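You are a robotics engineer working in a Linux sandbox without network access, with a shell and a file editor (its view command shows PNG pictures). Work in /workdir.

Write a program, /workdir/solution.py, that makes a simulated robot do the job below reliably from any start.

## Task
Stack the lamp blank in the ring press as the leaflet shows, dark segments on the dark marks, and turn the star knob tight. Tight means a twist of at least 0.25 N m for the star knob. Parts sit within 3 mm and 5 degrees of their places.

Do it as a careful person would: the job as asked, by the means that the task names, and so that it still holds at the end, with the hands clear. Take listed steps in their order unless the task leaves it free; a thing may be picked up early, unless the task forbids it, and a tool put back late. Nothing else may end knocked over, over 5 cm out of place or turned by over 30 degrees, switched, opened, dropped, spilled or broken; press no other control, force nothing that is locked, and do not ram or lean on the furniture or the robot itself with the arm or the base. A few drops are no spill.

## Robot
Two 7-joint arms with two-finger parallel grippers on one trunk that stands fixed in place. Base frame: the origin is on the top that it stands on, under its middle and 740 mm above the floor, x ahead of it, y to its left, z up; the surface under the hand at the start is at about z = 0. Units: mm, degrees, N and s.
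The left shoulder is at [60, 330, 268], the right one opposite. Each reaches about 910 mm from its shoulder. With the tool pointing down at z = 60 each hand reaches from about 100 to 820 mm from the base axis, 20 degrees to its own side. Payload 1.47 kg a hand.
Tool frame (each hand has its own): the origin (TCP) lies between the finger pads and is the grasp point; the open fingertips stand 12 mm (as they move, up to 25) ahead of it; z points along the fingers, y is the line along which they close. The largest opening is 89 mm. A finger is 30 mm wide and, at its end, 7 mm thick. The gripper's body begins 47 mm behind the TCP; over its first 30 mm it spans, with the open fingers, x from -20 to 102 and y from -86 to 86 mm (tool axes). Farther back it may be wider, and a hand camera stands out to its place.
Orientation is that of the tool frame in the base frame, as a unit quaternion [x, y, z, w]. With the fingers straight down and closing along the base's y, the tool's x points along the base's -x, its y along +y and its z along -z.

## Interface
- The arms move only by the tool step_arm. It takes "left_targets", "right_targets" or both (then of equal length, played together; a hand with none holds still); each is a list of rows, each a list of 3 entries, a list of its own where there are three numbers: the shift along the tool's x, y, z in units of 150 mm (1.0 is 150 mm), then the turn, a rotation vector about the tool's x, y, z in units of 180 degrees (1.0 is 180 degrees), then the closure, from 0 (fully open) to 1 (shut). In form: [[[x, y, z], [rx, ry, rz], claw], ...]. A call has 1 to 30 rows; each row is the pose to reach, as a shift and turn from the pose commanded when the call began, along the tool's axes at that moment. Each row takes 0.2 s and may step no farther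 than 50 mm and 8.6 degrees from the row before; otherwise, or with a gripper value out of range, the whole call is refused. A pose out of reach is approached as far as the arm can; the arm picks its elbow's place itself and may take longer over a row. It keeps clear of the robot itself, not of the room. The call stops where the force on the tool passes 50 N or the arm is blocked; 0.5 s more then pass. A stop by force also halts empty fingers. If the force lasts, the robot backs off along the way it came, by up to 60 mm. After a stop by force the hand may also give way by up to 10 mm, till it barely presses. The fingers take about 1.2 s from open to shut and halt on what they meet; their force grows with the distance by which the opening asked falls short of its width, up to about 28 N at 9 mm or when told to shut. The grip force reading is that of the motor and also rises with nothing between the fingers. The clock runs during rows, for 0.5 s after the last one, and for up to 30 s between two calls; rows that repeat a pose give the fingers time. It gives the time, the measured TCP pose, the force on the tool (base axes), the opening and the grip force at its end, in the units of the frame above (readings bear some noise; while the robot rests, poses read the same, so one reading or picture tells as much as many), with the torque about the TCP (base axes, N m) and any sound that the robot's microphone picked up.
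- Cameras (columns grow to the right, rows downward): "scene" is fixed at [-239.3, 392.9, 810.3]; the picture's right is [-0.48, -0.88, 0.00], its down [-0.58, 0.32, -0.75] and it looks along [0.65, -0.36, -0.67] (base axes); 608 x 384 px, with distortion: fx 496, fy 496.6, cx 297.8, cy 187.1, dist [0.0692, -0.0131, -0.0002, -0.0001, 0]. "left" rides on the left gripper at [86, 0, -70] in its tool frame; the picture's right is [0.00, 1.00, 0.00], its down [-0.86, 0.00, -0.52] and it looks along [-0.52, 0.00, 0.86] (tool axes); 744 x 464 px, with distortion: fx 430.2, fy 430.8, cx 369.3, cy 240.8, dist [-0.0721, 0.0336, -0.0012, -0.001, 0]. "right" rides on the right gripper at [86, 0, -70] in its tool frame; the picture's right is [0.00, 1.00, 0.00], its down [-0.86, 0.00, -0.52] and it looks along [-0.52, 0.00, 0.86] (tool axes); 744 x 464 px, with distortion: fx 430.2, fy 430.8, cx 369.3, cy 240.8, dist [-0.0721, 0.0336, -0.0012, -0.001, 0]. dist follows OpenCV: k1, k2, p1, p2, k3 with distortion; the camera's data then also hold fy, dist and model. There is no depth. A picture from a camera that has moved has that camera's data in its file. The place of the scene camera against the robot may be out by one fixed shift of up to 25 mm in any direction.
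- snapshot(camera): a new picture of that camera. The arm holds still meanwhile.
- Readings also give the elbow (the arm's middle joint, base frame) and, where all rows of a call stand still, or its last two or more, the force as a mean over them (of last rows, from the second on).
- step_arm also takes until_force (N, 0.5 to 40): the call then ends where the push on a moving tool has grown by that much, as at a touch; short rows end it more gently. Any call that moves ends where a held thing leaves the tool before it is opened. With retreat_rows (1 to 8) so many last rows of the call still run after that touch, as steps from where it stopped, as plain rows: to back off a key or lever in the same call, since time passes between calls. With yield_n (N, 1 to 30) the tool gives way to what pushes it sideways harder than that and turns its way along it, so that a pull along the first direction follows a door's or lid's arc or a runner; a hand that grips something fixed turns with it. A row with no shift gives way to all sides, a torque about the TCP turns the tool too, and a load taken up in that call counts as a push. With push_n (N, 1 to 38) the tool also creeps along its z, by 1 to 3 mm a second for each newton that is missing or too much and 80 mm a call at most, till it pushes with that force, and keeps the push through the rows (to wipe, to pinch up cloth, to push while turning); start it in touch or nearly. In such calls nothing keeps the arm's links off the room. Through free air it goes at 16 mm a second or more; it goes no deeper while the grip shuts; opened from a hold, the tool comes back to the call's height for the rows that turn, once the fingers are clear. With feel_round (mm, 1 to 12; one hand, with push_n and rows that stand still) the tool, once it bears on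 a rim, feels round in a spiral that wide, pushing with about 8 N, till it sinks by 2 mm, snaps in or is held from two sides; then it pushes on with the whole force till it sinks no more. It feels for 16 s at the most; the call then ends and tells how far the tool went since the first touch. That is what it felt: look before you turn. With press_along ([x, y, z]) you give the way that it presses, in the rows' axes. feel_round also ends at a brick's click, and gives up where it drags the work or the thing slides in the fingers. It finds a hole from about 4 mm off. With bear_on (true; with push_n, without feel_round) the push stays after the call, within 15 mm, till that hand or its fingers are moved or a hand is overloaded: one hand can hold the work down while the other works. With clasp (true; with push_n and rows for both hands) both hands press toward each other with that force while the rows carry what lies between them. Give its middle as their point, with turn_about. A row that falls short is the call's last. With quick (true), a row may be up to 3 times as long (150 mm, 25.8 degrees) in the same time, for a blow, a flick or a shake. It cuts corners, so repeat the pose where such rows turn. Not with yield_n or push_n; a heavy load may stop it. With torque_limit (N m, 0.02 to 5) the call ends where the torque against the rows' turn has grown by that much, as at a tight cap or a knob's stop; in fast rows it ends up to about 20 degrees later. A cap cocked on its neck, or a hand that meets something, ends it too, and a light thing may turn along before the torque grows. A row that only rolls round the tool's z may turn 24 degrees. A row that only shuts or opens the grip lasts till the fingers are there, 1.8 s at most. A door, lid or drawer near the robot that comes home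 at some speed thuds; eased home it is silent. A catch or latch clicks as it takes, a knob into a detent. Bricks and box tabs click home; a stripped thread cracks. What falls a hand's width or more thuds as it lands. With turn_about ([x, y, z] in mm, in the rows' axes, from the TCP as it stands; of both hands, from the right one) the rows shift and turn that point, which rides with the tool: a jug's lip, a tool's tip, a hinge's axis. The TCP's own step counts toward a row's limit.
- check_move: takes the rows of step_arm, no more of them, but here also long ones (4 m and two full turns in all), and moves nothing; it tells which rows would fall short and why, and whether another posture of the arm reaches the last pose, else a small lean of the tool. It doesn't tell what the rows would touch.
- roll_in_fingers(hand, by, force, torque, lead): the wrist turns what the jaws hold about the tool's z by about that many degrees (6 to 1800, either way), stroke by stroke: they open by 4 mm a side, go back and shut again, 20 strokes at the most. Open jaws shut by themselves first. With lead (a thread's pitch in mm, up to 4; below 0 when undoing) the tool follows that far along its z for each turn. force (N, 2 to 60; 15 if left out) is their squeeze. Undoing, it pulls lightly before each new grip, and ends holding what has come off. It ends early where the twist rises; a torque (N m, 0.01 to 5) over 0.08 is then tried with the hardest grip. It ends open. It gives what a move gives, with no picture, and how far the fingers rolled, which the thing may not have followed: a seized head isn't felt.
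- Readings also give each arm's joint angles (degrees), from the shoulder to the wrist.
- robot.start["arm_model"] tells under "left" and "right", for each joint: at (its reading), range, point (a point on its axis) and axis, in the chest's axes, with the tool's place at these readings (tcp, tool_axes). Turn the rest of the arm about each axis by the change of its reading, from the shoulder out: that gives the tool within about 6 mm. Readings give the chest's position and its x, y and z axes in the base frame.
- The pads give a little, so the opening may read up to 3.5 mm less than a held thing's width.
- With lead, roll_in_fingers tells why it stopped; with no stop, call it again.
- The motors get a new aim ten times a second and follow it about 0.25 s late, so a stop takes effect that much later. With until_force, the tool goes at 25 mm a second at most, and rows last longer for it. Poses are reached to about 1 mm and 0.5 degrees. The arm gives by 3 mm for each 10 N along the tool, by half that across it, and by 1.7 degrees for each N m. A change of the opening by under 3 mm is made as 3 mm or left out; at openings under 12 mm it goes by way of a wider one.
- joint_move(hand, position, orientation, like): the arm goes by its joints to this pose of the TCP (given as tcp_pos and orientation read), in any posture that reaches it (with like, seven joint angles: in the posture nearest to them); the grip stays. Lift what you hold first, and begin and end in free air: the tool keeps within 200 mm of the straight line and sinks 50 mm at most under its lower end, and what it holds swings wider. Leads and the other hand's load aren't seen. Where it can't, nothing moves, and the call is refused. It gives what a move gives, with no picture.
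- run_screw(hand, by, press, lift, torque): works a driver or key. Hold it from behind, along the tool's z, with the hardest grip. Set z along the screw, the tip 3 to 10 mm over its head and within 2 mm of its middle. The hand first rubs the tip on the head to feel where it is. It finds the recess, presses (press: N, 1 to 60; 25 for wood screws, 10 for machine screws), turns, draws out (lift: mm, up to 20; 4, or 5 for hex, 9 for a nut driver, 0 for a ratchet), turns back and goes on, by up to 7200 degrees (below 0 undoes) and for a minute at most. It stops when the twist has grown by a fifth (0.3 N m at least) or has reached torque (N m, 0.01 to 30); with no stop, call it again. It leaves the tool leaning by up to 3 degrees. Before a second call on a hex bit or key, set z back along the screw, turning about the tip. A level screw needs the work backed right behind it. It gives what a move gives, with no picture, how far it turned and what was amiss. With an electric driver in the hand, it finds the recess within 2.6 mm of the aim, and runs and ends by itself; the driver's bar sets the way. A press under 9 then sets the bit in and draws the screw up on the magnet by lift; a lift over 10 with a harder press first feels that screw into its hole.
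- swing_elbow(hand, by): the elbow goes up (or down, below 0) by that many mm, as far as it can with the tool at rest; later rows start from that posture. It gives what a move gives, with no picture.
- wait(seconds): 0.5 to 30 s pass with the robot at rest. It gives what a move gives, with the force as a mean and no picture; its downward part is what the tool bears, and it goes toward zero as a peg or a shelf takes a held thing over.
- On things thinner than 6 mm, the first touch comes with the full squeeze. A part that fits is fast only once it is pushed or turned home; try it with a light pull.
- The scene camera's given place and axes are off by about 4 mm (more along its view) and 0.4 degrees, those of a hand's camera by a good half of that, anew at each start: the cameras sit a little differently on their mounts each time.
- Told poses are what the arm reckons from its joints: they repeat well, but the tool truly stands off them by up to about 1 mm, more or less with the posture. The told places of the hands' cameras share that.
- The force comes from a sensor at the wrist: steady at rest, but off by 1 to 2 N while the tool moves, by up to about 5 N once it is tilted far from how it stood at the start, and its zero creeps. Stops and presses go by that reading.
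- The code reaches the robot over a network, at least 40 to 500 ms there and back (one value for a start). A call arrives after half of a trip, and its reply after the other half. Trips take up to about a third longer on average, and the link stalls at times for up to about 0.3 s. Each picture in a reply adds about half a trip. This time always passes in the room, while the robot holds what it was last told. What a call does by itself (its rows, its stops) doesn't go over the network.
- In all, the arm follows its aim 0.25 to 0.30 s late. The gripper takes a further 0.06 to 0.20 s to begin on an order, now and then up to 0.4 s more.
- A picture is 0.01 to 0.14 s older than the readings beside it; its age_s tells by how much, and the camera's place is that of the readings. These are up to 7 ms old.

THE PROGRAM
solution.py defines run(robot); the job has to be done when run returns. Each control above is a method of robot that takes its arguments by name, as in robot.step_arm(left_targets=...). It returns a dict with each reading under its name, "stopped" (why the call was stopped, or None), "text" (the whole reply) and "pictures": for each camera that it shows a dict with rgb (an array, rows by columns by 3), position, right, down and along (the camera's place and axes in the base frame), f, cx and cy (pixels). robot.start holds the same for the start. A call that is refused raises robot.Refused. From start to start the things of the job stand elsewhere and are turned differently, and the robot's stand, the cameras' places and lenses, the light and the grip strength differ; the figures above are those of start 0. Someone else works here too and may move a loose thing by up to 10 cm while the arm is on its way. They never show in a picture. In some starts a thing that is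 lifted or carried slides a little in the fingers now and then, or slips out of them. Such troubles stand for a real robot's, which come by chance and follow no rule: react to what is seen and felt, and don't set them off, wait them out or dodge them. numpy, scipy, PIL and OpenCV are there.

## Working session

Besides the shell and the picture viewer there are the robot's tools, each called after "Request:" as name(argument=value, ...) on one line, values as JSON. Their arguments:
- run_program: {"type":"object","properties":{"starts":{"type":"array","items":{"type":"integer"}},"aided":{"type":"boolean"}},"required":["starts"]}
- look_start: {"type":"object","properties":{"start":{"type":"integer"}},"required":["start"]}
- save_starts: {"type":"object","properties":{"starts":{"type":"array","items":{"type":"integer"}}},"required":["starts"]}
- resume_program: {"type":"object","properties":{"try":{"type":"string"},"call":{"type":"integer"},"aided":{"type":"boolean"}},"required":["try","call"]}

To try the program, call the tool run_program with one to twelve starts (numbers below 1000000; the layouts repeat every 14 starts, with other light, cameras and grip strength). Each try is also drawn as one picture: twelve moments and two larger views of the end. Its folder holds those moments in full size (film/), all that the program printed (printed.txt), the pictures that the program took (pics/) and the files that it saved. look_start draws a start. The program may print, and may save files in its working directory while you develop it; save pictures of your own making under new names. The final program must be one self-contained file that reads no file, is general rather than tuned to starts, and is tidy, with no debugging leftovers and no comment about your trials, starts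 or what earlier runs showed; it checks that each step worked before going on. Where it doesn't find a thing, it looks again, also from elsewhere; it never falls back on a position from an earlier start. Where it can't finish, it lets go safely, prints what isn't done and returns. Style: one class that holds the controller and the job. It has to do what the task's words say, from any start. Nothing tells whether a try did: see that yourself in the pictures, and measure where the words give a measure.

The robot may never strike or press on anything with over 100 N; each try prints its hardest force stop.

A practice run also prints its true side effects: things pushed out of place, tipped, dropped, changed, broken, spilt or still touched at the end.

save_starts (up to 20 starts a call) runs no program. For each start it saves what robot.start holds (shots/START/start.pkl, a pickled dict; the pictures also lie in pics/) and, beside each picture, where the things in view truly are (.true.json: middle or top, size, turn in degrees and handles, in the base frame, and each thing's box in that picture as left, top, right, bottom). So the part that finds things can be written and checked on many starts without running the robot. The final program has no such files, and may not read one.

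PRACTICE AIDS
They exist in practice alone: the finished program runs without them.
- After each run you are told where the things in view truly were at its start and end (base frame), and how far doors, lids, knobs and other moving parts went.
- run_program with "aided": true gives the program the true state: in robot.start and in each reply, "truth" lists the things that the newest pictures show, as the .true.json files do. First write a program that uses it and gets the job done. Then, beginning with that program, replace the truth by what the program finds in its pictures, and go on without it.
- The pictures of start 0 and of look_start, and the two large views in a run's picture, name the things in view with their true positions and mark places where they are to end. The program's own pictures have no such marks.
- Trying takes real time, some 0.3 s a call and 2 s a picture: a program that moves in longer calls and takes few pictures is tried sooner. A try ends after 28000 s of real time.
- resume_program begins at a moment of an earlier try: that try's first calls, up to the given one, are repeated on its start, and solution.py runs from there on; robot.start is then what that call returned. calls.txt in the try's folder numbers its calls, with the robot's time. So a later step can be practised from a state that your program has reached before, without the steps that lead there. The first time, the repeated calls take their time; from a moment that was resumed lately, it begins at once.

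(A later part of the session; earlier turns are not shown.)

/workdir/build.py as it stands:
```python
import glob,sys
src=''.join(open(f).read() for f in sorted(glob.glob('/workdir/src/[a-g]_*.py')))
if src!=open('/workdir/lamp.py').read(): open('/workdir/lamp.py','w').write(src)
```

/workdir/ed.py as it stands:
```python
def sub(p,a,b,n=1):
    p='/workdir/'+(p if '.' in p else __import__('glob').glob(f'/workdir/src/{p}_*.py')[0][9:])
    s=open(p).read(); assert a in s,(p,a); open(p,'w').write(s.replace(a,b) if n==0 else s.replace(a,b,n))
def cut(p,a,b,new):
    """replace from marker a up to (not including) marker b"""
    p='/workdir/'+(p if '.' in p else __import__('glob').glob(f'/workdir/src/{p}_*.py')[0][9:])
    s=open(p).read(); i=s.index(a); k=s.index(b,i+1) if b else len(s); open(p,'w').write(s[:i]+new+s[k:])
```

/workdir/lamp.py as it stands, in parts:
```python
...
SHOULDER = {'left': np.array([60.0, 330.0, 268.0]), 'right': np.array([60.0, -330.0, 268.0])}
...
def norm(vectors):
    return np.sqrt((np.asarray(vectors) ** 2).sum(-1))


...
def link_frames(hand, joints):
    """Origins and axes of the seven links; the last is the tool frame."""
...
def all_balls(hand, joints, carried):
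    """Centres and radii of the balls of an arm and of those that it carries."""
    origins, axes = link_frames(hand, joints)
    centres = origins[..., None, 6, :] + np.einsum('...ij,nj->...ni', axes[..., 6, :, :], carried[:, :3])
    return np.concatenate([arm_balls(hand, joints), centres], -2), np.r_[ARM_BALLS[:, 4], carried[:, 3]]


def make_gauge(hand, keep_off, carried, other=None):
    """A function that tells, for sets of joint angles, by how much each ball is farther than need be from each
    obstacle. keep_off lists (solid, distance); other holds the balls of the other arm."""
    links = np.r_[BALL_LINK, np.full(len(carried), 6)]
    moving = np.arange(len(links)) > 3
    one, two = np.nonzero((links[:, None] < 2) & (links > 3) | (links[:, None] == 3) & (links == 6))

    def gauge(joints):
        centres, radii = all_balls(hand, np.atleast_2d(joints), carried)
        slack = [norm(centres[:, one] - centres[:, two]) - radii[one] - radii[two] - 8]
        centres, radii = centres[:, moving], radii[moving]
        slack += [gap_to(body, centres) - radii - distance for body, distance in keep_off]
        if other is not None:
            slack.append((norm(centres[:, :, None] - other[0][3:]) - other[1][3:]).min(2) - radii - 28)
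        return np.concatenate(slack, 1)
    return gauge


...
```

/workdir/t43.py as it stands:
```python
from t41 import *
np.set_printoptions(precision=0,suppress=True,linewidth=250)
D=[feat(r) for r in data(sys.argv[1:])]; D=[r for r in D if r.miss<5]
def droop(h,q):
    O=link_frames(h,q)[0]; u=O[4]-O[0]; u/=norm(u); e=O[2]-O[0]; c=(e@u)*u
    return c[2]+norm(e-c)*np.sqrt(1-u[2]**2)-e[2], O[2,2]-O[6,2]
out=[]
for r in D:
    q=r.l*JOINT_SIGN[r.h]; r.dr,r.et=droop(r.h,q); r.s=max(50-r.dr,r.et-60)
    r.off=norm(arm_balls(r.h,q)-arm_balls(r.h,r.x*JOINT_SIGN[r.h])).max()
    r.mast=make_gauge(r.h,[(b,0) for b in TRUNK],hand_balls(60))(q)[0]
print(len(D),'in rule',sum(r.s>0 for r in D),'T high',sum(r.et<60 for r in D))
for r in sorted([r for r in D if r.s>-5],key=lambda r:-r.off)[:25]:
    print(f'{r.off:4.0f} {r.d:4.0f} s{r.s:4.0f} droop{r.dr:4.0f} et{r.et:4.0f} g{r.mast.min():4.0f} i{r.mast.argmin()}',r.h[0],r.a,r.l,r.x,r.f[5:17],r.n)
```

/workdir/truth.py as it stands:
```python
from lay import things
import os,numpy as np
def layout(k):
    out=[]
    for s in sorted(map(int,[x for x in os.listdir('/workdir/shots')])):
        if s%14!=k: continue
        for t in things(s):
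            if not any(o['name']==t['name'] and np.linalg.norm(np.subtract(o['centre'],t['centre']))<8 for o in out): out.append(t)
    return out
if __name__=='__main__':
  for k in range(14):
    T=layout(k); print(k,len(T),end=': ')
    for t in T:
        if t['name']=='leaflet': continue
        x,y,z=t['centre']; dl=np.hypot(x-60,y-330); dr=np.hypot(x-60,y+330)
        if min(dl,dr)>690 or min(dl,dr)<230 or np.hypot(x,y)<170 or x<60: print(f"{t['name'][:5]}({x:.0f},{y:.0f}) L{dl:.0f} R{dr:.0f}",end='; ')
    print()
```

```bash
cd /workdir && cat > /tmp/e1.py <<'E'
from ed import *
sub('e','''def make_gauge(hand, keep_off, carried, other=None):''','''def steadiness(hand, joints):
    """Positive for the postures that joint_move keeps to: with the hand high up, it lifts an elbow that droops."""
    elbow, wrist, tcp = (link_frames(hand, joints)[0][:, 2::2] - SHOULDER[hand]).swapaxes(0, 1)
    along = wrist / norm(wrist)[:, None]
    centre = along * (elbow * along).sum(1)[:, None]
    highest = centre[:, 2] + norm(elbow - centre) * norm(along[:, :2])
    return elbow[:, 2:] - np.minimum(highest - 50, tcp[:, 2] + 60)[:, None]


def make_gauge(hand, keep_off, carried, other=None):''')
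sub('e','''        centres, radii = all_balls(hand, np.atleast_2d(joints), carried)
        slack = [norm(centres[:, one] - centres[:, two]) - radii[one] - radii[two] - 8]
''','''        joints = np.atleast_2d(joints)
        centres, radii = all_balls(hand, joints, carried)
        slack = [steadiness(hand, joints), norm(centres[:, one] - centres[:, two]) - radii[one] - radii[two] - 8]
''')
E
PYTHONPATH=.:$PYTHONPATH python3 /tmp/e1.py && python3 build.py && echo '{}' > conf.json && cat all9.sh && cat t9.py && nproc && time bash all9.sh
```

```text
export OMP_NUM_THREADS=1
python3 t9.py 1 3 5 7 9 11 13 > /tmp/a.txt 2>&1 &
python3 t9.py 0 2 4 6 8 10 12 > /tmp/b.txt 2>&1; wait; cat /tmp/a.txt /tmp/b.txt
from ds import *
from truth import layout
from t7 import NAMES
import time,sys,types
V=os.environ.get('V')
class Fake:
    class Refused(Exception): pass
    def __init__(s,q):
        s.start={}; s.z=[]; s.n=0; s.h=None; s.top={h:0 for h in HANDS}
        for h in HANDS: s.set(h,np.array(q[h])); s.start[h+'_opening']=89
        s.start['stopped']=None
    def set(s,h,q):
        T=tool_pose(h,q); s.start.update({h+'_joint angles':q,h+'_tcp_pos':T[:3,3],h+'_orientation':Rotation.from_matrix(T[:3,:3]).as_quat()})
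    def joint_move(s,hand,position,orientation,like): s.set(hand,np.array(like)); s.n+=1; s.top[hand]=max(s.top[hand],position[2]); s.z.append(round(position[2]) if hand==s.h else -round(position[2])); return s.start
def job_for(k):
    Vw,P,C,S,M=world(k); r=Fake(Vw[-1].q); j=LampBlankJob(r); j.press,j.card,j.sides=P,C,S
    j.loose=[Record(kind=NAMES[t['name']],frame=flat_pose(*t['centre'][:2],t['yaw']-90*('segment' in t['name']))) for t in layout(k) if t['name']!='leaflet']
    if k==8: j.loose.append(Record(kind='pale segment',frame=flat_pose(16,185,-178)))
    if k==3: j.card=None
    return j,r
if __name__=='__main__':
  for k in map(int,sys.argv[1:]):
    j,r=job_for(k); t0=time.time(); out=[]
    while len(j.stack)<14:
        kind=ORDER[len(j.stack)]; parts=[p for p in j.loose if p.kind==kind]
        if not parts: out.append('none '+kind); break
        t=time.time(); plan=j.plan_transfer(parts); t=time.time()-t; n0=r.n
        if plan is None:
            out.append(f'FAIL {kind} {[p.frame[:2,3] for p in parts]} {t:.0f}s'); j.loose.remove(parts[0]); j.stack.append(Record(kind=kind,frame=j.seats(kind)[0])); continue
        h=r.h=plan.hand; r.start[h+'_opening']=plan.grip.width+plan.play
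        a=j.travel(h,plan)
        if a is None and len(out)<30: out.append(f'{kind[:2]} NOPATH {h[0]}{plan.grip.lean} c{plan.total:.0f}'); continue
        j.loose=[p for p in j.loose if p is not plan.part]
        j.held=load_of(h,kind,plan.grip); r.start[h+'_opening']=plan.grip.width
        r.top[h]=0; r.z=[]; put=j.plan_put(j.held,plan.spot); b=j.travel(h,put); j.held=None
        out.append(f"{kind[:2]}{'' if plan.spot is None else '*'}:{h[0]}{plan.grip.lean}/{plan.grip.width:.0f}{'/9' if plan.play<18 else ''}{'' if plan.grip.doubt<30 else ' d%.0f'%plan.grip.doubt} c{plan.total:.0f} m{r.n-n0}"+(f' Z{r.z}' if r.top[h]>(190 if 'seg' in kind else 270) else '')+(' NOPATH' if a is None or b is None else '')+(f' {t:.0f}s' if t>4 else ''))
        part=Record(kind=kind,frame=put.ways[put.index[b or 0]][-1]); j.mishaps=[]
        (j.stack if plan.spot is None else j.loose).append(part)
        if len(out)>30: break
    print(k,f'{time.time()-t0:.0f}s',r.n,' | '.join(o for o in out if V or '*' in o or 'Z' in o or 'NOP' in o or 'FAIL' in o or o[-1]=='s' or int(o.split(' c')[1].split()[0])>150),flush=True)
2
Traceback (most recent call last):
  File "/workdir/t9.py", line 31, in <module>
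    a=j.travel(h,plan)
  File "/workdir/lamp.py", line 1495, in travel
    if path is not None and self.follow(hand, low_path(hand, gauge, path, footing(self.held)) if loaded else path):
                            ~~~~~~~~~~~^^^^^^^^^^^^^^^^^^^^^^^^^^^^^^^^^^^^^^^^^^^^^^^^^^^^^^^^^^^^^^^^^^^^^^^^^^^
  File "/workdir/lamp.py", line 1479, in follow
    if not all(self.swing(hand, joints) for joints in np.linspace(start, end, int(pieces) + 2)[1:]):
           ~~~^^^^^^^^^^^^^^^^^^^^^^^^^^^^^^^^^^^^^^^^^^^^^^^^^^^^^^^^^^^^^^^^^^^^^^^^^^^^^^^^^^^^^
  File "/workdir/lamp.py", line 1479, in <genexpr>
    if not all(self.swing(hand, joints) for joints in np.linspace(start, end, int(pieces) + 2)[1:]):
               ~~~~~~~~~~^^^^^^^^^^^^^^
  File "/workdir/lamp.py", line 1469, in swing
    if splits > 0 and self.leans(hand):
                      ~~~~~~~~~~^^^^^^
  File "/workdir/lamp.py", line 1455, in leans
    if told():
       ~~~~^^
  File "/workdir/lamp.py", line 1453, in told
    return any(line.startswith(f'the {hand} ') and 'leant' in line for line in self.state['text'].splitlines())
                                                                               ~~~~~~~~~~^^^^^^^^
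KeyError: 'text'
Traceback (most recent call last):
  File "/workdir/t9.py", line 31, in <module>
    a=j.travel(h,plan)
  File "/workdir/lamp.py", line 1490, in travel
    self.make_way(hand, options.joints[best[:1]])
    ~~~~~~~~~~~~~^^^^^^^^^^^^^^^^^^^^^^^^^^^^^^^^
  File "/workdir/lamp.py", line 1525, in make_way
    if path is not None and self.follow(other, path):
                            ~~~~~~~~~~~^^^^^^^^^^^^^
  File "/workdir/lamp.py", line 1479, in follow
    if not all(self.swing(hand, joints) for joints in np.linspace(start, end, int(pieces) + 2)[1:]):
           ~~~^^^^^^^^^^^^^^^^^^^^^^^^^^^^^^^^^^^^^^^^^^^^^^^^^^^^^^^^^^^^^^^^^^^^^^^^^^^^^^^^^^^^^
  File "/workdir/lamp.py", line 1479, in <genexpr>
    if not all(self.swing(hand, joints) for joints in np.linspace(start, end, int(pieces) + 2)[1:]):
               ~~~~~~~~~~^^^^^^^^^^^^^^
  File "/workdir/lamp.py", line 1469, in swing
    if splits > 0 and self.leans(hand):
                      ~~~~~~~~~~^^^^^^
  File "/workdir/lamp.py", line 1455, in leans
    if told():
       ~~~~^^
  File "/workdir/lamp.py", line 1453, in told
    return any(line.startswith(f'the {hand} ') and 'leant' in line for line in self.state['text'].splitlines())
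                                                                               ~~~~~~~~~~^^^^^^^^
KeyError: 'text'
real	0m8.425s
user	0m14.874s
sys	0m0.994s
```

```bash
cd /workdir && sed -i "s/s.start\['stopped'\]=None/s.start['stopped']=None; s.start['text']=''/" t9.py && time bash all9.sh
```

```text
1 121s 170 da:l36/30 c65 m9 4s | da*:r0/30 d54 c186 m13 10s | da*:r38/57 d43 c374 m9 9s | da:r36/30 c126 m10 Z[159, 192, 196, 154, 109, 137] | pa:r36/30 c89 m10 Z[109, 164, 246, 239, 206, 109, 109, 137] 5s | pa*:l38/57 d43 c145 m9 5s | pa:r36/30 c224 m14
3 67s 125 pa:l36/30 c42 m6 5s | pa*:r20/30 c150 m13 Z[131, 181, 217, 104, 239, 204, 153, 104, 96]
5 62s 118 da:r36/30 c55 m9 Z[-441, -459, 169, 204, 198, 165, 137] | da:l36/30 c108 m9 Z[109, 198, 172, 137] | pa:r36/30 c42 m13 5s | pa*:r38/57 d43 c139 m9 16s
7 65s 113 da:l36/30 c44 m6 4s | da*:l-25/57 d132 c306 m11 15s | st*:l38/56 c81 m8 6s
9 52s 107 da:r36/30 c33 m7 Z[-547, 139, 164, 205, 137] | da:r36/30 c52 m6 Z[191, 189, 137] | da*:l38/57 d43 c146 m10 | pa:l36/30 c41 m2 4s | st*:l56/56 d30 c158 m9
11 67s 135 da*:l56/57 d100 c286 m17 Z[-495, -520, -542, 86, 138, 266, 210, 161, 124, 101, 96, 126, 100, 92] | da:l36/30 c98 m10 Z[-511, -476, -440, 109, 229, 229, 137] | pa:l36/30 c28 m3 4s | pa:r36/30/9 c228 m7 | st*:r38/56 c76 m12
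13 46s 132 pa:r36/30 c40 m10 4s | pa*:l38/57 d43 c122 m8 | st*:r38/56 c84 m6
0 54s 112 da:r55/30 d96 c185 m10 | da*:l38/57 d43 c143 m15 | pa:r36/30 c41 m8 6s | pa:r36/30 c28 m8 Z[139, 179, 234, 185, 137] | pa*:l38/57 d43 c201 m12 Z[102, 102, 172, 219, 228, 102, 94] 7s
2 143s 219 da:l36/30 c56 m5 5s | da*:r38/30 c153 m14 | pa:l36/30 c61 m8 5s | pa*:l38/30 c146 m23 12s | pa*:l38/30 c104 m22 44s | pa:l36/30 c111 m24 5s | pa:l55/30 d96 c362 m6 5s | sm:l41/42 c173 m17
4 49s 137 da*:l56/57 d70 c212 m9 | pa:l36/30 c43 m7 5s | st*:l38/56 c79 m8
6 47s 125 da:l45/30 c79 m6 Z[165, 243, 195, 109, 137] | pa:l36/30 c28 m3 4s | st:l0/56 c170 m14
8 53s 160 da:l36/30 c160 m10 | pa*:l48/62 d58 c154 m10 | pa*:r38/57 d43 c373 m16 | pa:l55/30 d96 c246 m15
10 47s 116 da*:l38/62 d43 c152 m10 | da:l36/30 c75 m12 Z[109, 109, 190, 246, 201, 139, 137] | pa:r36/30 c38 m13 4s
12 37s 98 da:l36/30 c43 m9 Z[119, 154, 204, 137]
real	8m18.824s
user	15m29.617s
sys	0m8.732s
```

```bash
cd /workdir
cp stub.py solution.py; cat stub.py; cat conf.json; cat ev.py
```

```text
import sys; sys.path.insert(0,'/workdir')
from dev import run
{}
"""notable events in logs: python3 ev.py 024 [024_start2 ...]"""
import sys,glob,re,numpy as np
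for pat in sys.argv[1:]:
  for d in sorted(glob.glob(f'/workdir/runs/{pat}*' if '_' not in pat else f'/workdir/runs/{pat}')):
    out=[]; st='-'; n=0
    for l in open(d+'/log.txt'):
        m=re.match(r'=== state (\d+) stack (\d+)',l)
        if m: st=m[2]
        m=re.match(r'  #(\d+)',l)
        if m: n=m[1]
        e=None
        if l.startswith('search'): e='search'
        elif 'feel_round' in l: e='feel'+(re.search(r'touch: (\[.*?\])',l)[1].replace(' ','') if 'touch: ' in l else '')
        elif re.match(r' (pick|seat_segment|thread_on|screw_on|leave_seated|tighten).*-> False',l): e=l.split('[')[0].split()[0]+'-FAIL'
        elif 'TRAVEL FAILED' in l: e='travel-FAIL'
        elif 'REFUSED' in l: e='refused'
        elif l.startswith(' forget'): e='forget:'+l[8:].split('(')[0]
        elif l.startswith('   NEAR'): e='near'+l.split()[1]+l.split()[2]
        elif 'leant' in l or 'blocked' in l: e='LEANT:'+l[l.index(' g'):][7:90].strip()
        elif 'sound' in l or 'thud' in l or 'left the' in l: e='SOUND:'+l[l.index(' g'):][7:110].strip()
        elif l.startswith(' fit_hold change'):
            if 'None' in l: e='hold?'
            else:
                v=np.array(l[l.index('[')+1:l.index(']')].split(),float)
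                if np.linalg.norm(v[:3])>3 or abs(v[4])>1: e='slid(%.0f,%.0f,%.0fdeg)'%(v[0],v[2],v[4])
        elif l.startswith('pick') and 'spotNone' not in l: e='fetch'
        elif l.startswith('  upd') and float(re.search(r' by ([\d.]+)',l)[1])>8: e='moved%s:%s'%(re.search(r' by ([\d.]+)',l)[1],l[6:].split('(')[0])
        elif l.startswith(' plan_transfer') and '-> None' in l: e='NOPLAN'
        elif l.startswith('CHAOS'): e='DROP'
        elif l.startswith(' examine'): e='ex:'+l[l.index('->')+3:].strip().replace(' segment','').replace(' ring','')
        elif l.startswith('Traceback'): e='CRASH'
        elif l.startswith('END'): e=l.strip()
        if e and not (out and out[-1].split(' ',1)[1][:4]==e[:4]=='near'): out.append(f's{st}#{n} {e}')
    print(d.split('/')[-1],'; '.join(out)[:1800])
```

Request:
run_program(starts=[112,113,114,115,116,117,118,119,120,121,122,123], aided=true)

```text
start 112: the program ran to its end; ended at 965 s after 524 calls; force stops 0; side effects: none; picture: runs/045_start112/film.png
truly, at the start (base frame, mm): dark segment middle [429.0, 258.0, 13.0], turned -126.0 degrees; pale segment middle [273.0, 136.0, 13.0], turned 121.0 degrees; dark segment middle [799.0, 141.0, 13.0], turned -124.0 degrees; pale segment middle [174.0, 127.0, 13.0], turned -20.0 degrees; dark segment middle [580.0, 212.0, 13.0], turned 163.0 degrees; pale segment middle [204.0, -31.0, 13.0], turned -32.0 degrees; dark segment middle [847.0, 51.0, 13.0], turned -74.0 degrees; pale segment middle [111.0, -38.0, 13.0], turned -82.0 degrees; shoulder disc middle [640.0, -116.0, 18.0], turned 172.0 degrees; large neck ring middle [481.0, -123.0, 10.0], turned 152.0 degrees; middle neck ring middle [338.0, -114.0, 10.0], turned -173.0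 degrees; small neck ring middle [201.0, -125.0, 10.0], turned -23.0 degrees; thick washer middle [121.0, -151.0, 5.0], turned -119.0 degrees; star knob middle [707.0, 82.0, 15.0], turned -15.0 degrees; leaflet middle [421.0, -339.0, 133.0], turned 174.0 degrees
truly, at the end (base frame, mm): dark segment middle [461.0, 115.0, 31.0], turned 180.0 degrees; pale segment middle [503.0, 98.0, 31.0], turned 135.0 degrees; pale segment middle [418.0, 13.0, 31.0], turned -45.0 degrees; dark segment middle [461.0, -5.0, 31.0], turned 0.0 degrees; pale segment middle [419.0, 98.0, 31.0], turned -135.0 degrees; dark segment middle [520.0, 56.0, 31.0], turned 90.0 degrees; pale segment middle [503.0, 14.0, 31.0], turned 45.0 degrees; shoulder disc middle [461.0, 55.0, 62.0], turned 173.0 degrees; large neck ring middle [460.0, 55.0, 90.0], turned -146.0 degrees; middle neck ring middle [459.0, 55.0, 110.0], turned -108.0 degrees; small neck ring middle [460.0, 55.0, 130.0], turned 58.0 degrees; thick washer middle [459.0, 55.0, 144.0], turned 163.0 degrees; star knob middle [460.0, 55.0, 164.0], turned 117.0 degrees; leaflet middle [421.0, -339.0, 133.0], turned 174.0 degrees
Done.
stack 14 real 1204

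start 113: the program ran to its end; ended at 627 s after 299 calls; force stops 0; side effects: none; picture: runs/045_start113/film.png
truly, at the start (base frame, mm): dark segment middle [213.0, -369.0, 13.0], turned -159.0 degrees; pale segment middle [40.0, -450.0, 13.0], turned -45.0 degrees; dark segment middle [200.0, 58.0, 13.0], turned -143.0 degrees; pale segment middle [332.0, -221.0, 13.0], turned 87.0 degrees; pale segment middle [254.0, -578.0, 13.0], turned -174.0 degrees; dark segment middle [75.0, 220.0, 13.0], turned -138.0 degrees; pale segment middle [16.0, -622.0, 13.0], turned -16.0 degrees; shoulder disc middle [399.0, 143.0, 18.0], turned 142.0 degrees; large neck ring middle [324.0, -332.0, 10.0], turned 177.0 degrees; middle neck ring middle [142.0, -457.0, 10.0], turned 176.0 degrees; small neck ring middle [177.0, -542.0, 10.0], turned 127.0 degrees; thick washer middle [287.0, -453.0, 5.0], turned 175.0 degrees; star knob middle [217.0, 257.0, 15.0], turned 67.0 degrees
truly, at the end (base frame, mm): dark segment middle [195.0, -131.0, 31.0], turned 180.0 degrees; pale segment middle [40.0, -450.0, 13.0], turned -45.0 degrees; dark segment middle [135.0, -191.0, 31.0], turned -90.0 degrees; pale segment middle [332.0, -221.0, 13.0], turned 87.0 degrees; pale segment middle [221.0, -585.0, 15.0], turned -175.0 degrees; pale segment middle [16.0, -622.0, 13.0], turned -16.0 degrees; shoulder disc middle [399.0, 143.0, 18.0], turned 142.0 degrees; large neck ring middle [324.0, -332.0, 10.0], turned 177.0 degrees; middle neck ring middle [142.0, -457.0, 10.0], turned 176.0 degrees; small neck ring middle [177.0, -542.0, 10.0], turned 127.0 degrees; thick washer middle [287.0, -453.0, 5.0], turned 175.0 degrees; star knob middle [217.0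, 257.0, 15.0], turned 67.0 degrees; leaflet middle [543.0, -403.0, 133.0], turned -110.0 degrees
stack 4 real 820

start 114: the program ran to its end; ended at 995 s after 506 calls; force stops 0; side effects: none; picture: runs/045_start114/film.png
truly, at the start (base frame, mm): dark segment middle [200.0, 302.0, 13.0], turned 84.0 degrees; pale segment middle [92.0, -38.0, 13.0], turned -10.0 degrees; dark segment middle [417.0, 12.0, 13.0], turned 81.0 degrees; pale segment middle [254.0, -121.0, 13.0], turned 141.0 degrees; dark segment middle [479.0, 394.0, 13.0], turned 21.0 degrees; pale segment middle [-97.0, -255.0, 13.0], turned 63.0 degrees; dark segment middle [595.0, 315.0, 13.0], turned -101.0 degrees; pale segment middle [-187.0, -45.0, 13.0], turned -159.0 degrees; shoulder disc middle [482.0, 175.0, 18.0], turned -36.0 degrees; large neck ring middle [55.0, -137.0, 10.0], turned 123.0 degrees; middle neck ring middle [293.0, -36.0, 10.0], turned 37.0 degrees; small neck ring middle [83.0, 178.0, 10.0], turned 54.0 degrees; thick washer middle [324.0, -109.0, 5.0], turned 69.0 degrees; star knob middle [253.0, 498.0, 15.0], turned 143.0 degrees; leaflet middle [499.0, -210.0, 133.0], turned -141.0 degrees
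truly, at the end (base frame, mm): dark segment middle [173.0, 124.0, 31.0], turned -135.0 degrees; pale segment middle [156.0, 81.0, 31.0], turned -90.0 degrees; pale segment middle [276.0, 81.0, 31.0], turned 90.0 degrees; dark segment middle [174.0, 39.0, 31.0], turned -45.0 degrees; dark segment middle [258.0, 39.0, 31.0], turned 45.0 degrees; pale segment middle [216.0, 21.0, 31.0], turned 0.0 degrees; shoulder disc middle [215.0, 81.0, 62.0], turned 31.0 degrees; large neck ring middle [215.0, 81.0, 90.0], turned 107.0 degrees; middle neck ring middle [215.0, 81.0, 110.0], turned 2.0 degrees; small neck ring middle [216.0, 82.0, 130.0], turned 39.0 degrees; thick washer middle [216.0, 82.0, 144.0], turned 54.0 degrees; star knob middle [216.0, 81.0, 164.0], turned -44.0 degrees; leaflet middle [499.0, -210.0, 133.0], turned -141.0 degrees
Done.
stack 14 real 1144

start 115: the program ran to its end; ended at 1077 s after 526 calls; force stops 0; side effects: none; picture: runs/045_start115/film.png
truly, at the start (base frame, mm): dark segment middle [589.0, 153.0, 13.0], turned -39.0 degrees; pale segment middle [223.0, 1.0, 13.0], turned -7.0 degrees; dark segment middle [840.0, 78.0, 13.0], turned 23.0 degrees; pale segment middle [33.0, 121.0, 13.0], turned 54.0 degrees; dark segment middle [683.0, 337.0, 13.0], turned 138.0 degrees; pale segment middle [-105.0, 172.0, 13.0], turned -3.0 degrees; dark segment middle [807.0, 263.0, 13.0], turned -7.0 degrees; pale segment middle [257.0, 199.0, 13.0], turned -61.0 degrees; shoulder disc middle [630.0, -58.0, 18.0], turned -115.0 degrees; large neck ring middle [120.0, 61.0, 10.0], turned 68.0 degrees; middle neck ring middle [307.0, -122.0, 10.0], turned 53.0 degrees; small neck ring middle [213.0, 119.0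, 10.0], turned 39.0 degrees; thick washer middle [205.0, -67.0, 5.0], turned 41.0 degrees; star knob middle [683.0, 103.0, 15.0], turned 158.0 degrees; leaflet middle [633.0, -52.0, 87.0], turned -95.0 degrees
truly, at the end (base frame, mm): dark segment middle [410.0, -5.0, 31.0], turned 0.0 degrees; pale segment middle [452.0, 14.0, 31.0], turned 45.0 degrees; pale segment middle [452.0, 98.0, 31.0], turned 135.0 degrees; dark segment middle [470.0, 56.0, 31.0], turned 90.0 degrees; pale segment middle [367.0, 13.0, 31.0], turned -45.0 degrees; dark segment middle [410.0, 114.0, 31.0], turned -180.0 degrees; shoulder disc middle [410.0, 56.0, 62.0], turned -116.0 degrees; large neck ring middle [410.0, 55.0, 90.0], turned -6.0 degrees; middle neck ring middle [411.0, 55.0, 110.0], turned 93.0 degrees; small neck ring middle [410.0, 56.0, 130.0], turned 18.0 degrees; thick washer middle [409.0, 55.0, 144.0], turned -43.0 degrees; star knob middle [410.0, 55.0, 164.0], turned -2.0 degrees; leaflet middle [655.0, -51.0, 84.0], turned -96.0 degrees
Done.
stack 14 real 1189

start 116: the program ran to its end; ended at 823 s after 461 calls; force stops 0; side effects: none; picture: runs/045_start116/film.png
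truly, at the start (base frame, mm): dark segment middle [618.0, 168.0, 13.0], turned -86.0 degrees; pale segment middle [150.0, 243.0, 13.0], turned 84.0 degrees; dark segment middle [388.0, 239.0, 13.0], turned -23.0 degrees; pale segment middle [492.0, -110.0, 13.0], turned 176.0 degrees; dark segment middle [796.0, 225.0, 13.0], turned 9.0 degrees; pale segment middle [184.0, 168.0, 13.0], turned 153.0 degrees; dark segment middle [906.0, 132.0, 13.0], turned 37.0 degrees; pale segment middle [276.0, 108.0, 13.0], turned 48.0 degrees; shoulder disc middle [673.0, -99.0, 18.0], turned -51.0 degrees; large neck ring middle [121.0, -180.0, 10.0], turned -101.0 degrees; middle neck ring middle [243.0, -25.0, 10.0], turned 124.0 degrees; small neck ring middle [103.0, 154.0, 10.0], turned 126.0 degrees; thick washer middle [362.0, -120.0, 5.0], turned -12.0 degrees; star knob middle [834.0, 6.0, 15.0], turned -105.0 degrees; leaflet middle [421.0, -342.0, 133.0], turned 180.0 degrees
truly, at the end (base frame, mm): dark segment middle [519.0, 54.0, 31.0], turned 90.0 degrees; pale segment middle [502.0, 97.0, 31.0], turned 135.0 degrees; dark segment middle [460.0, 115.0, 31.0], turned -180.0 degrees; shoulder disc middle [460.0, 54.0, 62.0], turned -48.0 degrees; large neck ring middle [459.0, 55.0, 90.0], turned 159.0 degrees; middle neck ring middle [460.0, 55.0, 110.0], turned 64.0 degrees; small neck ring middle [460.0, 55.0, 130.0], turned 46.0 degrees; thick washer middle [460.0, 54.0, 144.0], turned 8.0 degrees; star knob middle [460.0, 55.0, 164.0], turned -20.0 degrees; leaflet middle [421.0, -342.0, 133.0], turned 180.0 degrees
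Done.
stack 14 real 907

start 117: the program ran to its end; ended at 931 s after 465 calls; force stops 0; side effects: none; picture: runs/045_start117/film.png
truly, at the start (base frame, mm): dark segment middle [848.0, 116.0, 13.0], turned 171.0 degrees; dark segment middle [603.0, 88.0, 13.0], turned -94.0 degrees; pale segment middle [77.0, 132.0, 13.0], turned 118.0 degrees; dark segment middle [722.0, 286.0, 13.0], turned -75.0 degrees; pale segment middle [435.0, 189.0, 13.0], turned 147.0 degrees; dark segment middle [820.0, -8.0, 13.0], turned -136.0 degrees; pale segment middle [280.0, 247.0, 13.0], turned -17.0 degrees; shoulder disc middle [643.0, -77.0, 18.0], turned 173.0 degrees; large neck ring middle [156.0, -142.0, 10.0], turned 59.0 degrees; middle neck ring middle [236.0, 162.0, 10.0], turned 129.0 degrees; small neck ring middle [240.0, 13.0, 10.0], turned -81.0 degrees; thick washer middle [387.0, -144.0, 5.0], turned -17.0 degrees; star knob middle [717.0, 92.0, 15.0], turned 162.0 degrees; leaflet middle [393.0, -357.0, 133.0], turned -180.0 degrees
truly, at the end (base frame, mm): dark segment middle [470.0, 55.0, 31.0], turned 90.0 degrees; pale segment middle [368.0, 97.0, 31.0], turned -135.0 degrees; pale segment middle [453.0, 12.0, 31.0], turned 45.0 degrees; dark segment middle [350.0, 55.0, 31.0], turned -90.0 degrees; pale segment middle [368.0, 13.0, 31.0], turned -45.0 degrees; shoulder disc middle [411.0, 54.0, 62.0], turned 152.0 degrees; large neck ring middle [411.0, 55.0, 90.0], turned -23.0 degrees; middle neck ring middle [410.0, 55.0, 110.0], turned 129.0 degrees; small neck ring middle [411.0, 55.0, 130.0], turned -120.0 degrees; thick washer middle [410.0, 54.0, 144.0], turned 21.0 degrees; star knob middle [410.0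, 55.0, 164.0], turned -61.0 degrees; leaflet middle [393.0, -357.0, 133.0], turned -180.0 degrees
Done.
stack 14 real 1015

start 118: the program ran to its end; ended at 893 s after 488 calls; force stops 0; side effects: none; picture: runs/045_start118/film.png
truly, at the start (base frame, mm): dark segment middle [277.0, 650.0, 13.0], turned 168.0 degrees; pale segment middle [479.0, -157.0, 13.0], turned 133.0 degrees; dark segment middle [509.0, 218.0, 13.0], turned -169.0 degrees; pale segment middle [220.0, 17.0, 13.0], turned 34.0 degrees; dark segment middle [224.0, 387.0, 13.0], turned 2.0 degrees; pale segment middle [169.0, -217.0, 13.0], turned 118.0 degrees; dark segment middle [108.0, 626.0, 13.0], turned -12.0 degrees; pale segment middle [462.0, 146.0, 13.0], turned -14.0 degrees; shoulder disc middle [435.0, 499.0, 18.0], turned 86.0 degrees; large neck ring middle [379.0, -37.0, 10.0], turned -97.0 degrees; middle neck ring middle [512.0, 61.0, 10.0], turned -42.0 degrees; small neck ring middle [217.0, -135.0, 10.0], turned 17.0 degrees; thick washer middle [307.0, -166.0, 5.0], turned 79.0 degrees; star knob middle [55.0, 510.0, 15.0], turned -169.0 degrees
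truly, at the end (base frame, mm): dark segment middle [355.0, 210.0, 31.0], turned 90.0 degrees; pale segment middle [337.0, 168.0, 31.0], turned 45.0 degrees; dark segment middle [296.0, 150.0, 31.0], turned 0.0 degrees; pale segment middle [253.0, 168.0, 31.0], turned -45.0 degrees; shoulder disc middle [295.0, 211.0, 62.0], turned -5.0 degrees; large neck ring middle [296.0, 210.0, 90.0], turned -44.0 degrees; middle neck ring middle [295.0, 210.0, 110.0], turned -14.0 degrees; small neck ring middle [295.0, 210.0, 130.0], turned 148.0 degrees; thick washer middle [296.0, 210.0, 144.0], turned -174.0 degrees; star knob middle [295.0, 210.0, 164.0], turned 140.0 degrees
Done.
stack 14 real 1058

start 119: the program ran to its end; ended at 870 s after 455 calls; force stops 0; side effects: none; picture: runs/045_start119/film.png
truly, at the start (base frame, mm): dark segment middle [261.0, -73.0, 13.0], turned -93.0 degrees; pale segment middle [705.0, -105.0, 13.0], turned -110.0 degrees; dark segment middle [190.0, -182.0, 13.0], turned -33.0 degrees; pale segment middle [745.0, -336.0, 13.0], turned -76.0 degrees; dark segment middle [29.0, -227.0, 13.0], turned 7.0 degrees; pale segment middle [621.0, -79.0, 13.0], turned 111.0 degrees; dark segment middle [401.0, -313.0, 13.0], turned 147.0 degrees; pale segment middle [783.0, -83.0, 13.0], turned 76.0 degrees; shoulder disc middle [223.0, 141.0, 18.0], turned -91.0 degrees; large neck ring middle [623.0, 50.0, 10.0], turned -14.0 degrees; middle neck ring middle [380.0, 106.0, 10.0], turned 9.0 degrees; small neck ring middle [784.0, 66.0, 10.0], turned 29.0 degrees; thick washer middle [691.0, -227.0, 5.0], turned 2.0 degrees; star knob middle [135.0, 1.0, 15.0], turned 67.0 degrees
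truly, at the end (base frame, mm): dark segment middle [440.0, -115.0, 31.0], turned 0.0 degrees; pale segment middle [482.0, -98.0, 31.0], turned 45.0 degrees; dark segment middle [500.0, -56.0, 31.0], turned 90.0 degrees; shoulder disc middle [441.0, -55.0, 62.0], turned -112.0 degrees; large neck ring middle [440.0, -55.0, 90.0], turned 45.0 degrees; middle neck ring middle [439.0, -56.0, 110.0], turned 33.0 degrees; small neck ring middle [440.0, -56.0, 130.0], turned -72.0 degrees; thick washer middle [439.0, -55.0, 144.0], turned 82.0 degrees; star knob middle [440.0, -55.0, 164.0], turned 29.0 degrees; leaflet middle [614.0, 271.0, 133.0], turned 0.0 degrees
Done.
stack 14 real 1078

start 120: the program ran to its end; ended at 1066 s after 531 calls; force stops 0; side effects: none; picture: runs/045_start120/film.png
truly, at the start (base frame, mm): pale segment middle [17.0, 187.0, 13.0], turned -88.0 degrees; pale segment middle [187.0, -40.0, 13.0], turned -178.0 degrees; pale segment middle [112.0, -46.0, 13.0], turned 61.0 degrees; dark segment middle [374.0, 268.0, 13.0], turned -137.0 degrees; pale segment middle [223.0, -117.0, 13.0], turned -84.0 degrees; shoulder disc middle [281.0, 460.0, 18.0], turned -1.0 degrees; large neck ring middle [75.0, -159.0, 10.0], turned 163.0 degrees; middle neck ring middle [438.0, -9.0, 10.0], turned 56.0 degrees; small neck ring middle [188.0, -278.0, 10.0], turned -109.0 degrees; thick washer middle [356.0, 100.0, 5.0], turned -46.0 degrees; star knob middle [421.0, 545.0, 15.0], turned 142.0 degrees; leaflet middle [606.0, 152.0, 133.0], turned -94.0 degrees
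truly, at the end (base frame, mm): pale segment middle [152.0, 253.0, 31.0], turned -135.0 degrees; dark segment middle [135.0, 209.0, 31.0], turned -90.0 degrees; pale segment middle [153.0, 167.0, 31.0], turned -45.0 degrees; dark segment middle [195.0, 149.0, 31.0], turned 0.0 degrees; shoulder disc middle [195.0, 210.0, 62.0], turned 4.0 degrees; large neck ring middle [195.0, 211.0, 90.0], turned 111.0 degrees; middle neck ring middle [195.0, 210.0, 110.0], turned 105.0 degrees; small neck ring middle [196.0, 210.0, 130.0], turned 178.0 degrees; thick washer middle [194.0, 210.0, 144.0], turned -29.0 degrees; star knob middle [195.0, 210.0, 164.0], turned -105.0 degrees; leaflet middle [606.0, 152.0, 133.0], turned -94.0 degrees
Done.
stack 14 real 1152

start 121: the program ran to its end; ended at 1008 s after 544 calls; force stops 0; side effects: none; picture: runs/045_start121/film.png
truly, at the start (base frame, mm): dark segment middle [852.0, 283.0, 13.0], turned -82.0 degrees; pale segment middle [278.0, -38.0, 13.0], turned -33.0 degrees; dark segment middle [536.0, -166.0, 13.0], turned 133.0 degrees; pale segment middle [439.0, -85.0, 13.0], turned 10.0 degrees; dark segment middle [491.0, 210.0, 13.0], turned -157.0 degrees; pale segment middle [148.0, -116.0, 13.0], turned 134.0 degrees; dark segment middle [727.0, 63.0, 13.0], turned 14.0 degrees; pale segment middle [86.0, 140.0, 13.0], turned -172.0 degrees; shoulder disc middle [705.0, -81.0, 18.0], turned -18.0 degrees; large neck ring middle [413.0, -166.0, 10.0], turned -50.0 degrees; middle neck ring middle [392.0, 191.0, 10.0], turned -48.0 degrees; small neck ring middle [348.0, 288.0, 10.0], turned -6.0 degrees; thick washer middle [177.0, 156.0, 5.0], turned -131.0 degrees; star knob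 middle [898.0, 86.0, 15.0], turned 79.0 degrees; leaflet middle [438.0, -338.0, 133.0], turned 175.0 degrees
truly, at the end (base frame, mm): dark segment middle [460.0, 115.0, 31.0], turned 180.0 degrees; pale segment middle [417.0, 13.0, 31.0], turned -45.0 degrees; dark segment middle [400.0, 55.0, 31.0], turned -90.0 degrees; pale segment middle [418.0, 98.0, 31.0], turned -135.0 degrees; pale segment middle [502.0, 97.0, 31.0], turned 135.0 degrees; shoulder disc middle [461.0, 55.0, 62.0], turned 83.0 degrees; large neck ring middle [460.0, 55.0, 90.0], turned 10.0 degrees; middle neck ring middle [460.0, 54.0, 110.0], turned -28.0 degrees; small neck ring middle [461.0, 55.0, 130.0], turned 29.0 degrees; thick washer middle [460.0, 54.0, 144.0], turned -51.0 degrees; star knob middle [460.0, 55.0, 164.0], turned -139.0 degrees; leaflet middle [438.0, -338.0, 133.0], turned 175.0 degrees
Done.
stack 14 real 1117

start 122: the program ran to its end; ended at 955 s after 529 calls; force stops 0; side effects: none; picture: runs/045_start122/film.png
truly, at the start (base frame, mm): dark segment middle [455.0, -147.0, 13.0], turned 38.0 degrees; pale segment middle [534.0, 195.0, 13.0], turned -22.0 degrees; dark segment middle [627.0, 199.0, 13.0], turned -109.0 degrees; pale segment middle [285.0, 130.0, 13.0], turned -56.0 degrees; dark segment middle [866.0, 66.0, 13.0], turned 1.0 degrees; pale segment middle [132.0, 197.0, 13.0], turned 33.0 degrees; dark segment middle [874.0, 164.0, 13.0], turned -111.0 degrees; pale segment middle [384.0, 235.0, 13.0], turned 116.0 degrees; shoulder disc middle [678.0, -73.0, 18.0], turned -50.0 degrees; large neck ring middle [293.0, -81.0, 10.0], turned 101.0 degrees; middle neck ring middle [260.0, 35.0, 10.0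], turned 111.0 degrees; small neck ring middle [187.0, 39.0, 10.0], turned 167.0 degrees; thick washer middle [92.0, 66.0, 5.0], turned 22.0 degrees; star knob middle [653.0, 110.0, 15.0], turned -133.0 degrees; leaflet middle [450.0, -338.0, 133.0], turned -174.0 degrees
truly, at the end (base frame, mm): dark segment middle [520.0, 55.0, 31.0], turned 90.0 degrees; pale segment middle [503.0, 97.0, 31.0], turned 135.0 degrees; dark segment middle [460.0, 115.0, 31.0], turned 180.0 degrees; pale segment middle [503.0, 12.0, 31.0], turned 45.0 degrees; shoulder disc middle [460.0, 56.0, 62.0], turned -49.0 degrees; large neck ring middle [461.0, 55.0, 90.0], turned 162.0 degrees; middle neck ring middle [460.0, 56.0, 110.0], turned 152.0 degrees; small neck ring middle [460.0, 56.0, 130.0], turned 128.0 degrees; thick washer middle [460.0, 56.0, 144.0], turned -58.0 degrees; star knob middle [460.0, 55.0, 164.0], turned -118.0 degrees
Done.
stack 14 real 1078

start 123: the program ran to its end; ended at 869 s after 481 calls; force stops 0; side effects: none; picture: runs/045_start123/film.png
truly, at the start (base frame, mm): dark segment middle [658.0, 98.0, 13.0], turned 169.0 degrees; pale segment middle [168.0, 293.0, 13.0], turned -19.0 degrees; dark segment middle [717.0, 197.0, 13.0], turned 149.0 degrees; pale segment middle [274.0, 81.0, 13.0], turned -84.0 degrees; dark segment middle [766.0, 123.0, 13.0], turned -161.0 degrees; pale segment middle [431.0, 269.0, 13.0], turned 58.0 degrees; dark segment middle [921.0, 197.0, 13.0], turned 80.0 degrees; pale segment middle [121.0, 23.0, 13.0], turned -44.0 degrees; shoulder disc middle [657.0, -54.0, 18.0], turned 99.0 degrees; large neck ring middle [436.0, -89.0, 10.0], turned 132.0 degrees; middle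 neck ring middle [558.0, 211.0, 10.0], turned 2.0 degrees; small neck ring middle [317.0, 293.0, 10.0], turned -128.0 degrees; thick washer middle [334.0, -127.0, 5.0], turned 89.0 degrees; star knob middle [805.0, -109.0, 15.0], turned 118.0 degrees; leaflet middle [368.0, -355.0, 133.0], turned -176.0 degrees
truly, at the end (base frame, mm): dark segment middle [461.0, 115.0, 31.0], turned 180.0 degrees; dark segment middle [520.0, 55.0, 31.0], turned 90.0 degrees; pale segment middle [502.0, 98.0, 31.0], turned 135.0 degrees; shoulder disc middle [461.0, 55.0, 62.0], turned 96.0 degrees; large neck ring middle [461.0, 55.0, 90.0], turned 110.0 degrees; middle neck ring middle [460.0, 55.0, 110.0], turned 63.0 degrees; small neck ring middle [461.0, 55.0, 130.0], turned -109.0 degrees; thick washer middle [460.0, 54.0, 144.0], turned 88.0 degrees; star knob middle [460.0, 55.0, 164.0], turned -93.0 degrees
Done.
stack 14 real 1006
```

```bash
cd /workdir; python3 ev.py 045 | cut -c1-1300
```

```text
045_start112 s2#60 fetch; s3#112 fetch; s6#227 refused; s7#240 fetch; s7#255 refused; s10#357 feel[-1.4,0.6,-3.0]; s11#377 travel-FAIL; s12#431 feel[-0.9,-1.2,-0.6]; s13#457 slid(-2,4,0deg); s13#524 END stack 14 real 1204s
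045_start113 s1#41 travel-FAIL; s1#41 pick-FAIL; s2#74 fetch; s3#119 fetch; s3#137 slid(-3,-1,1deg); s4#191 SOUND:STOP stopped in row 6 (right hand): the held thing left the tool; s4#192 pick-FAIL; s4#192 search; s4#202 ex:pale(253.9,-534.1,15.1 y-110.2 t89.2) [23s]; s4#202 fetch; s4#211 pick-FAIL; s4#211 search; s4#220 ex:pale(254.9,-562.6,15.1 y69.6 t89.2) [21s]; s4#220 fetch; s4#229 SOUND:STOP stopped in row 3 (right hand): the held thing left the tool; s4#230 pick-FAIL; s4#230 search; s4#239 ex:pale(255.5,-560.6,15.2 y53.2 t89.6) [20s]; s4#239 fetch; s4#247 pick-FAIL; s4#247 search; s4#256 ex:pale(222.1,-601.1,15.3 y15.3 t89.9) [19s]; s4#256 fetch; s4#264 SOUND:TOP stopped in row 5 (right hand): the held thing left the tool; s4#265 pick-FAIL; s4#265 search; s4#274 ex:pale(222.4,-596.9,15.1 y58.0 t89.6) [18s]; s4#274 fetch; s4#282 SOUND:TOP stopped in row 4 (right hand): the held thing left the tool; s4#283 pick-FAIL; s4#283 search; s4#299 ex:pale(222.4,-598.5,15.2 y74.0 t89.1) [21s]; s4#299 END stack 4 real 820s
045_start114 s6#202 refused; s7#230 fetch; s7#263 refused; s8#306 slid(-1,4,-0deg); s13#506 END stack 14 real 1144s
045_start115 s1#74 refused; s5#190 slid(-3,4,-0deg); s7#237 fetch; s7#254 slid(-1,3,1deg); s9#324 feel; s11#368 feel[-0.1,0.1,-40.0]; s12#392 feel[-0.5,-2.0,-20.8]; s13#417 slid(-2,10,1deg); s13#441 slid(0,0,2deg); s13#526 END stack 14 real 1189s
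045_start116 s3#91 fetch; s13#358 fetch; s13#461 END stack 14 real 907s
045_start117 s0#15 near-16idx182; s1#55 slid(-3,2,-1deg); s2#83 refused; s4#143 slid(-4,0,-3deg); s7#211 fetch; s13#394 slid(0,0,2deg); s13#403 feel[0.0,0.3,-1.4]; s13#465 END stack 14 real 1015s
045_start118 s0#32 slid(-4,4,-1deg); s3#107 fetch; s3#152 slid(-6,7,-1deg); s8#288 slid(-2,2,-1deg); s8#300 feel; s10#347 feel[-0.8,-0.4,-1.8]; s13#410 slid(0,4,3deg); s13#426 feel[-0.3,0.2,-2.0]; s13#488 END stack 14 real 1058s
045_start119 s1#48 refused; s3#85 fetch; s3#104 moved11.9:pale segment; s3#120 refused; s4#140 moved10.9:pale segment; s5#168 moved9.2:large ring; s8#264 feel[-1.7,-2.0,-80.2]; s9#285 feel[-0.9,-1.3,-80.3]; s10#304 feel[-3.0,-1.0,-2.4]; s11#329 feel[-0.1,-0.3,-40.0]; s12#352 feel[-1.7,-1.1,-0.5]; s13#356 fetch; s13#384 slid(-0,-0,2deg); s13#393 feel[-0.3,1.5,-0.2]; s13#455 END stack 14 real 1078s
045_start120 s3#120 slid(-2,5,1deg); s6#182 fetch; s6#223 refused; s7#240 fetch; s7#284 slid(2,2,7deg); s7#288 seat_segment-FAIL; s7#302 refused; s9#355 feel[-2.1,-0.6,-80.0]; s10#376 feel[-0.8,-0.4,-60.9]; s11#400 feel[-0.6,-2.0,-40.9]; s12#411 SOUND:TOP stopped in row 6 (right hand): the held thing left the tool; s12#412 pick-FAIL; s12#412 search; s12#428 ex:washer(353.0,98.2,0.3 y57.2 t0.8) [10s]; s13#470 feel[-0.4,0.2,-6.0]; s13#531 END stack 14 real 1152s
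045_start121 s1#51 refused; s2#79 refused; s2#83 SOUND:TOP stopped in row 2 (right hand): the held thing left the tool; s2#85 search; s2#101 ex:dark(505.7,63.8,31.8 y-164.9 t71.9) [34s]; s2#101 fetch; s2#136 slid(-4,1,-5deg); s3#147 fetch; s3#156 slid(0,3,2deg); s8#304 SOUND:TOP stopped in row 6 (right hand): the held thing left the tool; s8#305 pick-FAIL; s8#305 search; s8#309 ex:shoulder disc(701.3,-76.5,1.2 y138.1 t0.9) [3s]; s8#320 refused; s13#419 fetch; s13#430 pick-FAIL; s13#430 search; s13#439 ex:star knob(898.5,86.4,0.2 y138.7 t1.3) [15s]; s13#439 fetch; s13#544 END stack 14 real 1117s
045_start122 s1#61 feel[-1.0,1.1,-1.0]; s3#91 fetch; s6#210 pick-FAIL; s6#210 search; s6#217 ex:pale(133.5,142.4,0.3 y-60.2 t0.7) [12s]; s13#394 slid(-6,4,-1deg); s13#413 slid(-4,3,-1deg); s13#440 slid(-6,4,-1deg); s13#529 END stack 14 real 1078s
045_start123 s2#69 forget:dark segment; s2#69 forget:dark segment; s2#69 pick-FAIL; s3#93 search; s3#99 fetch; s9#311 feel; s13#380 fetch; s13#481 END stack 14 real 1006s
```

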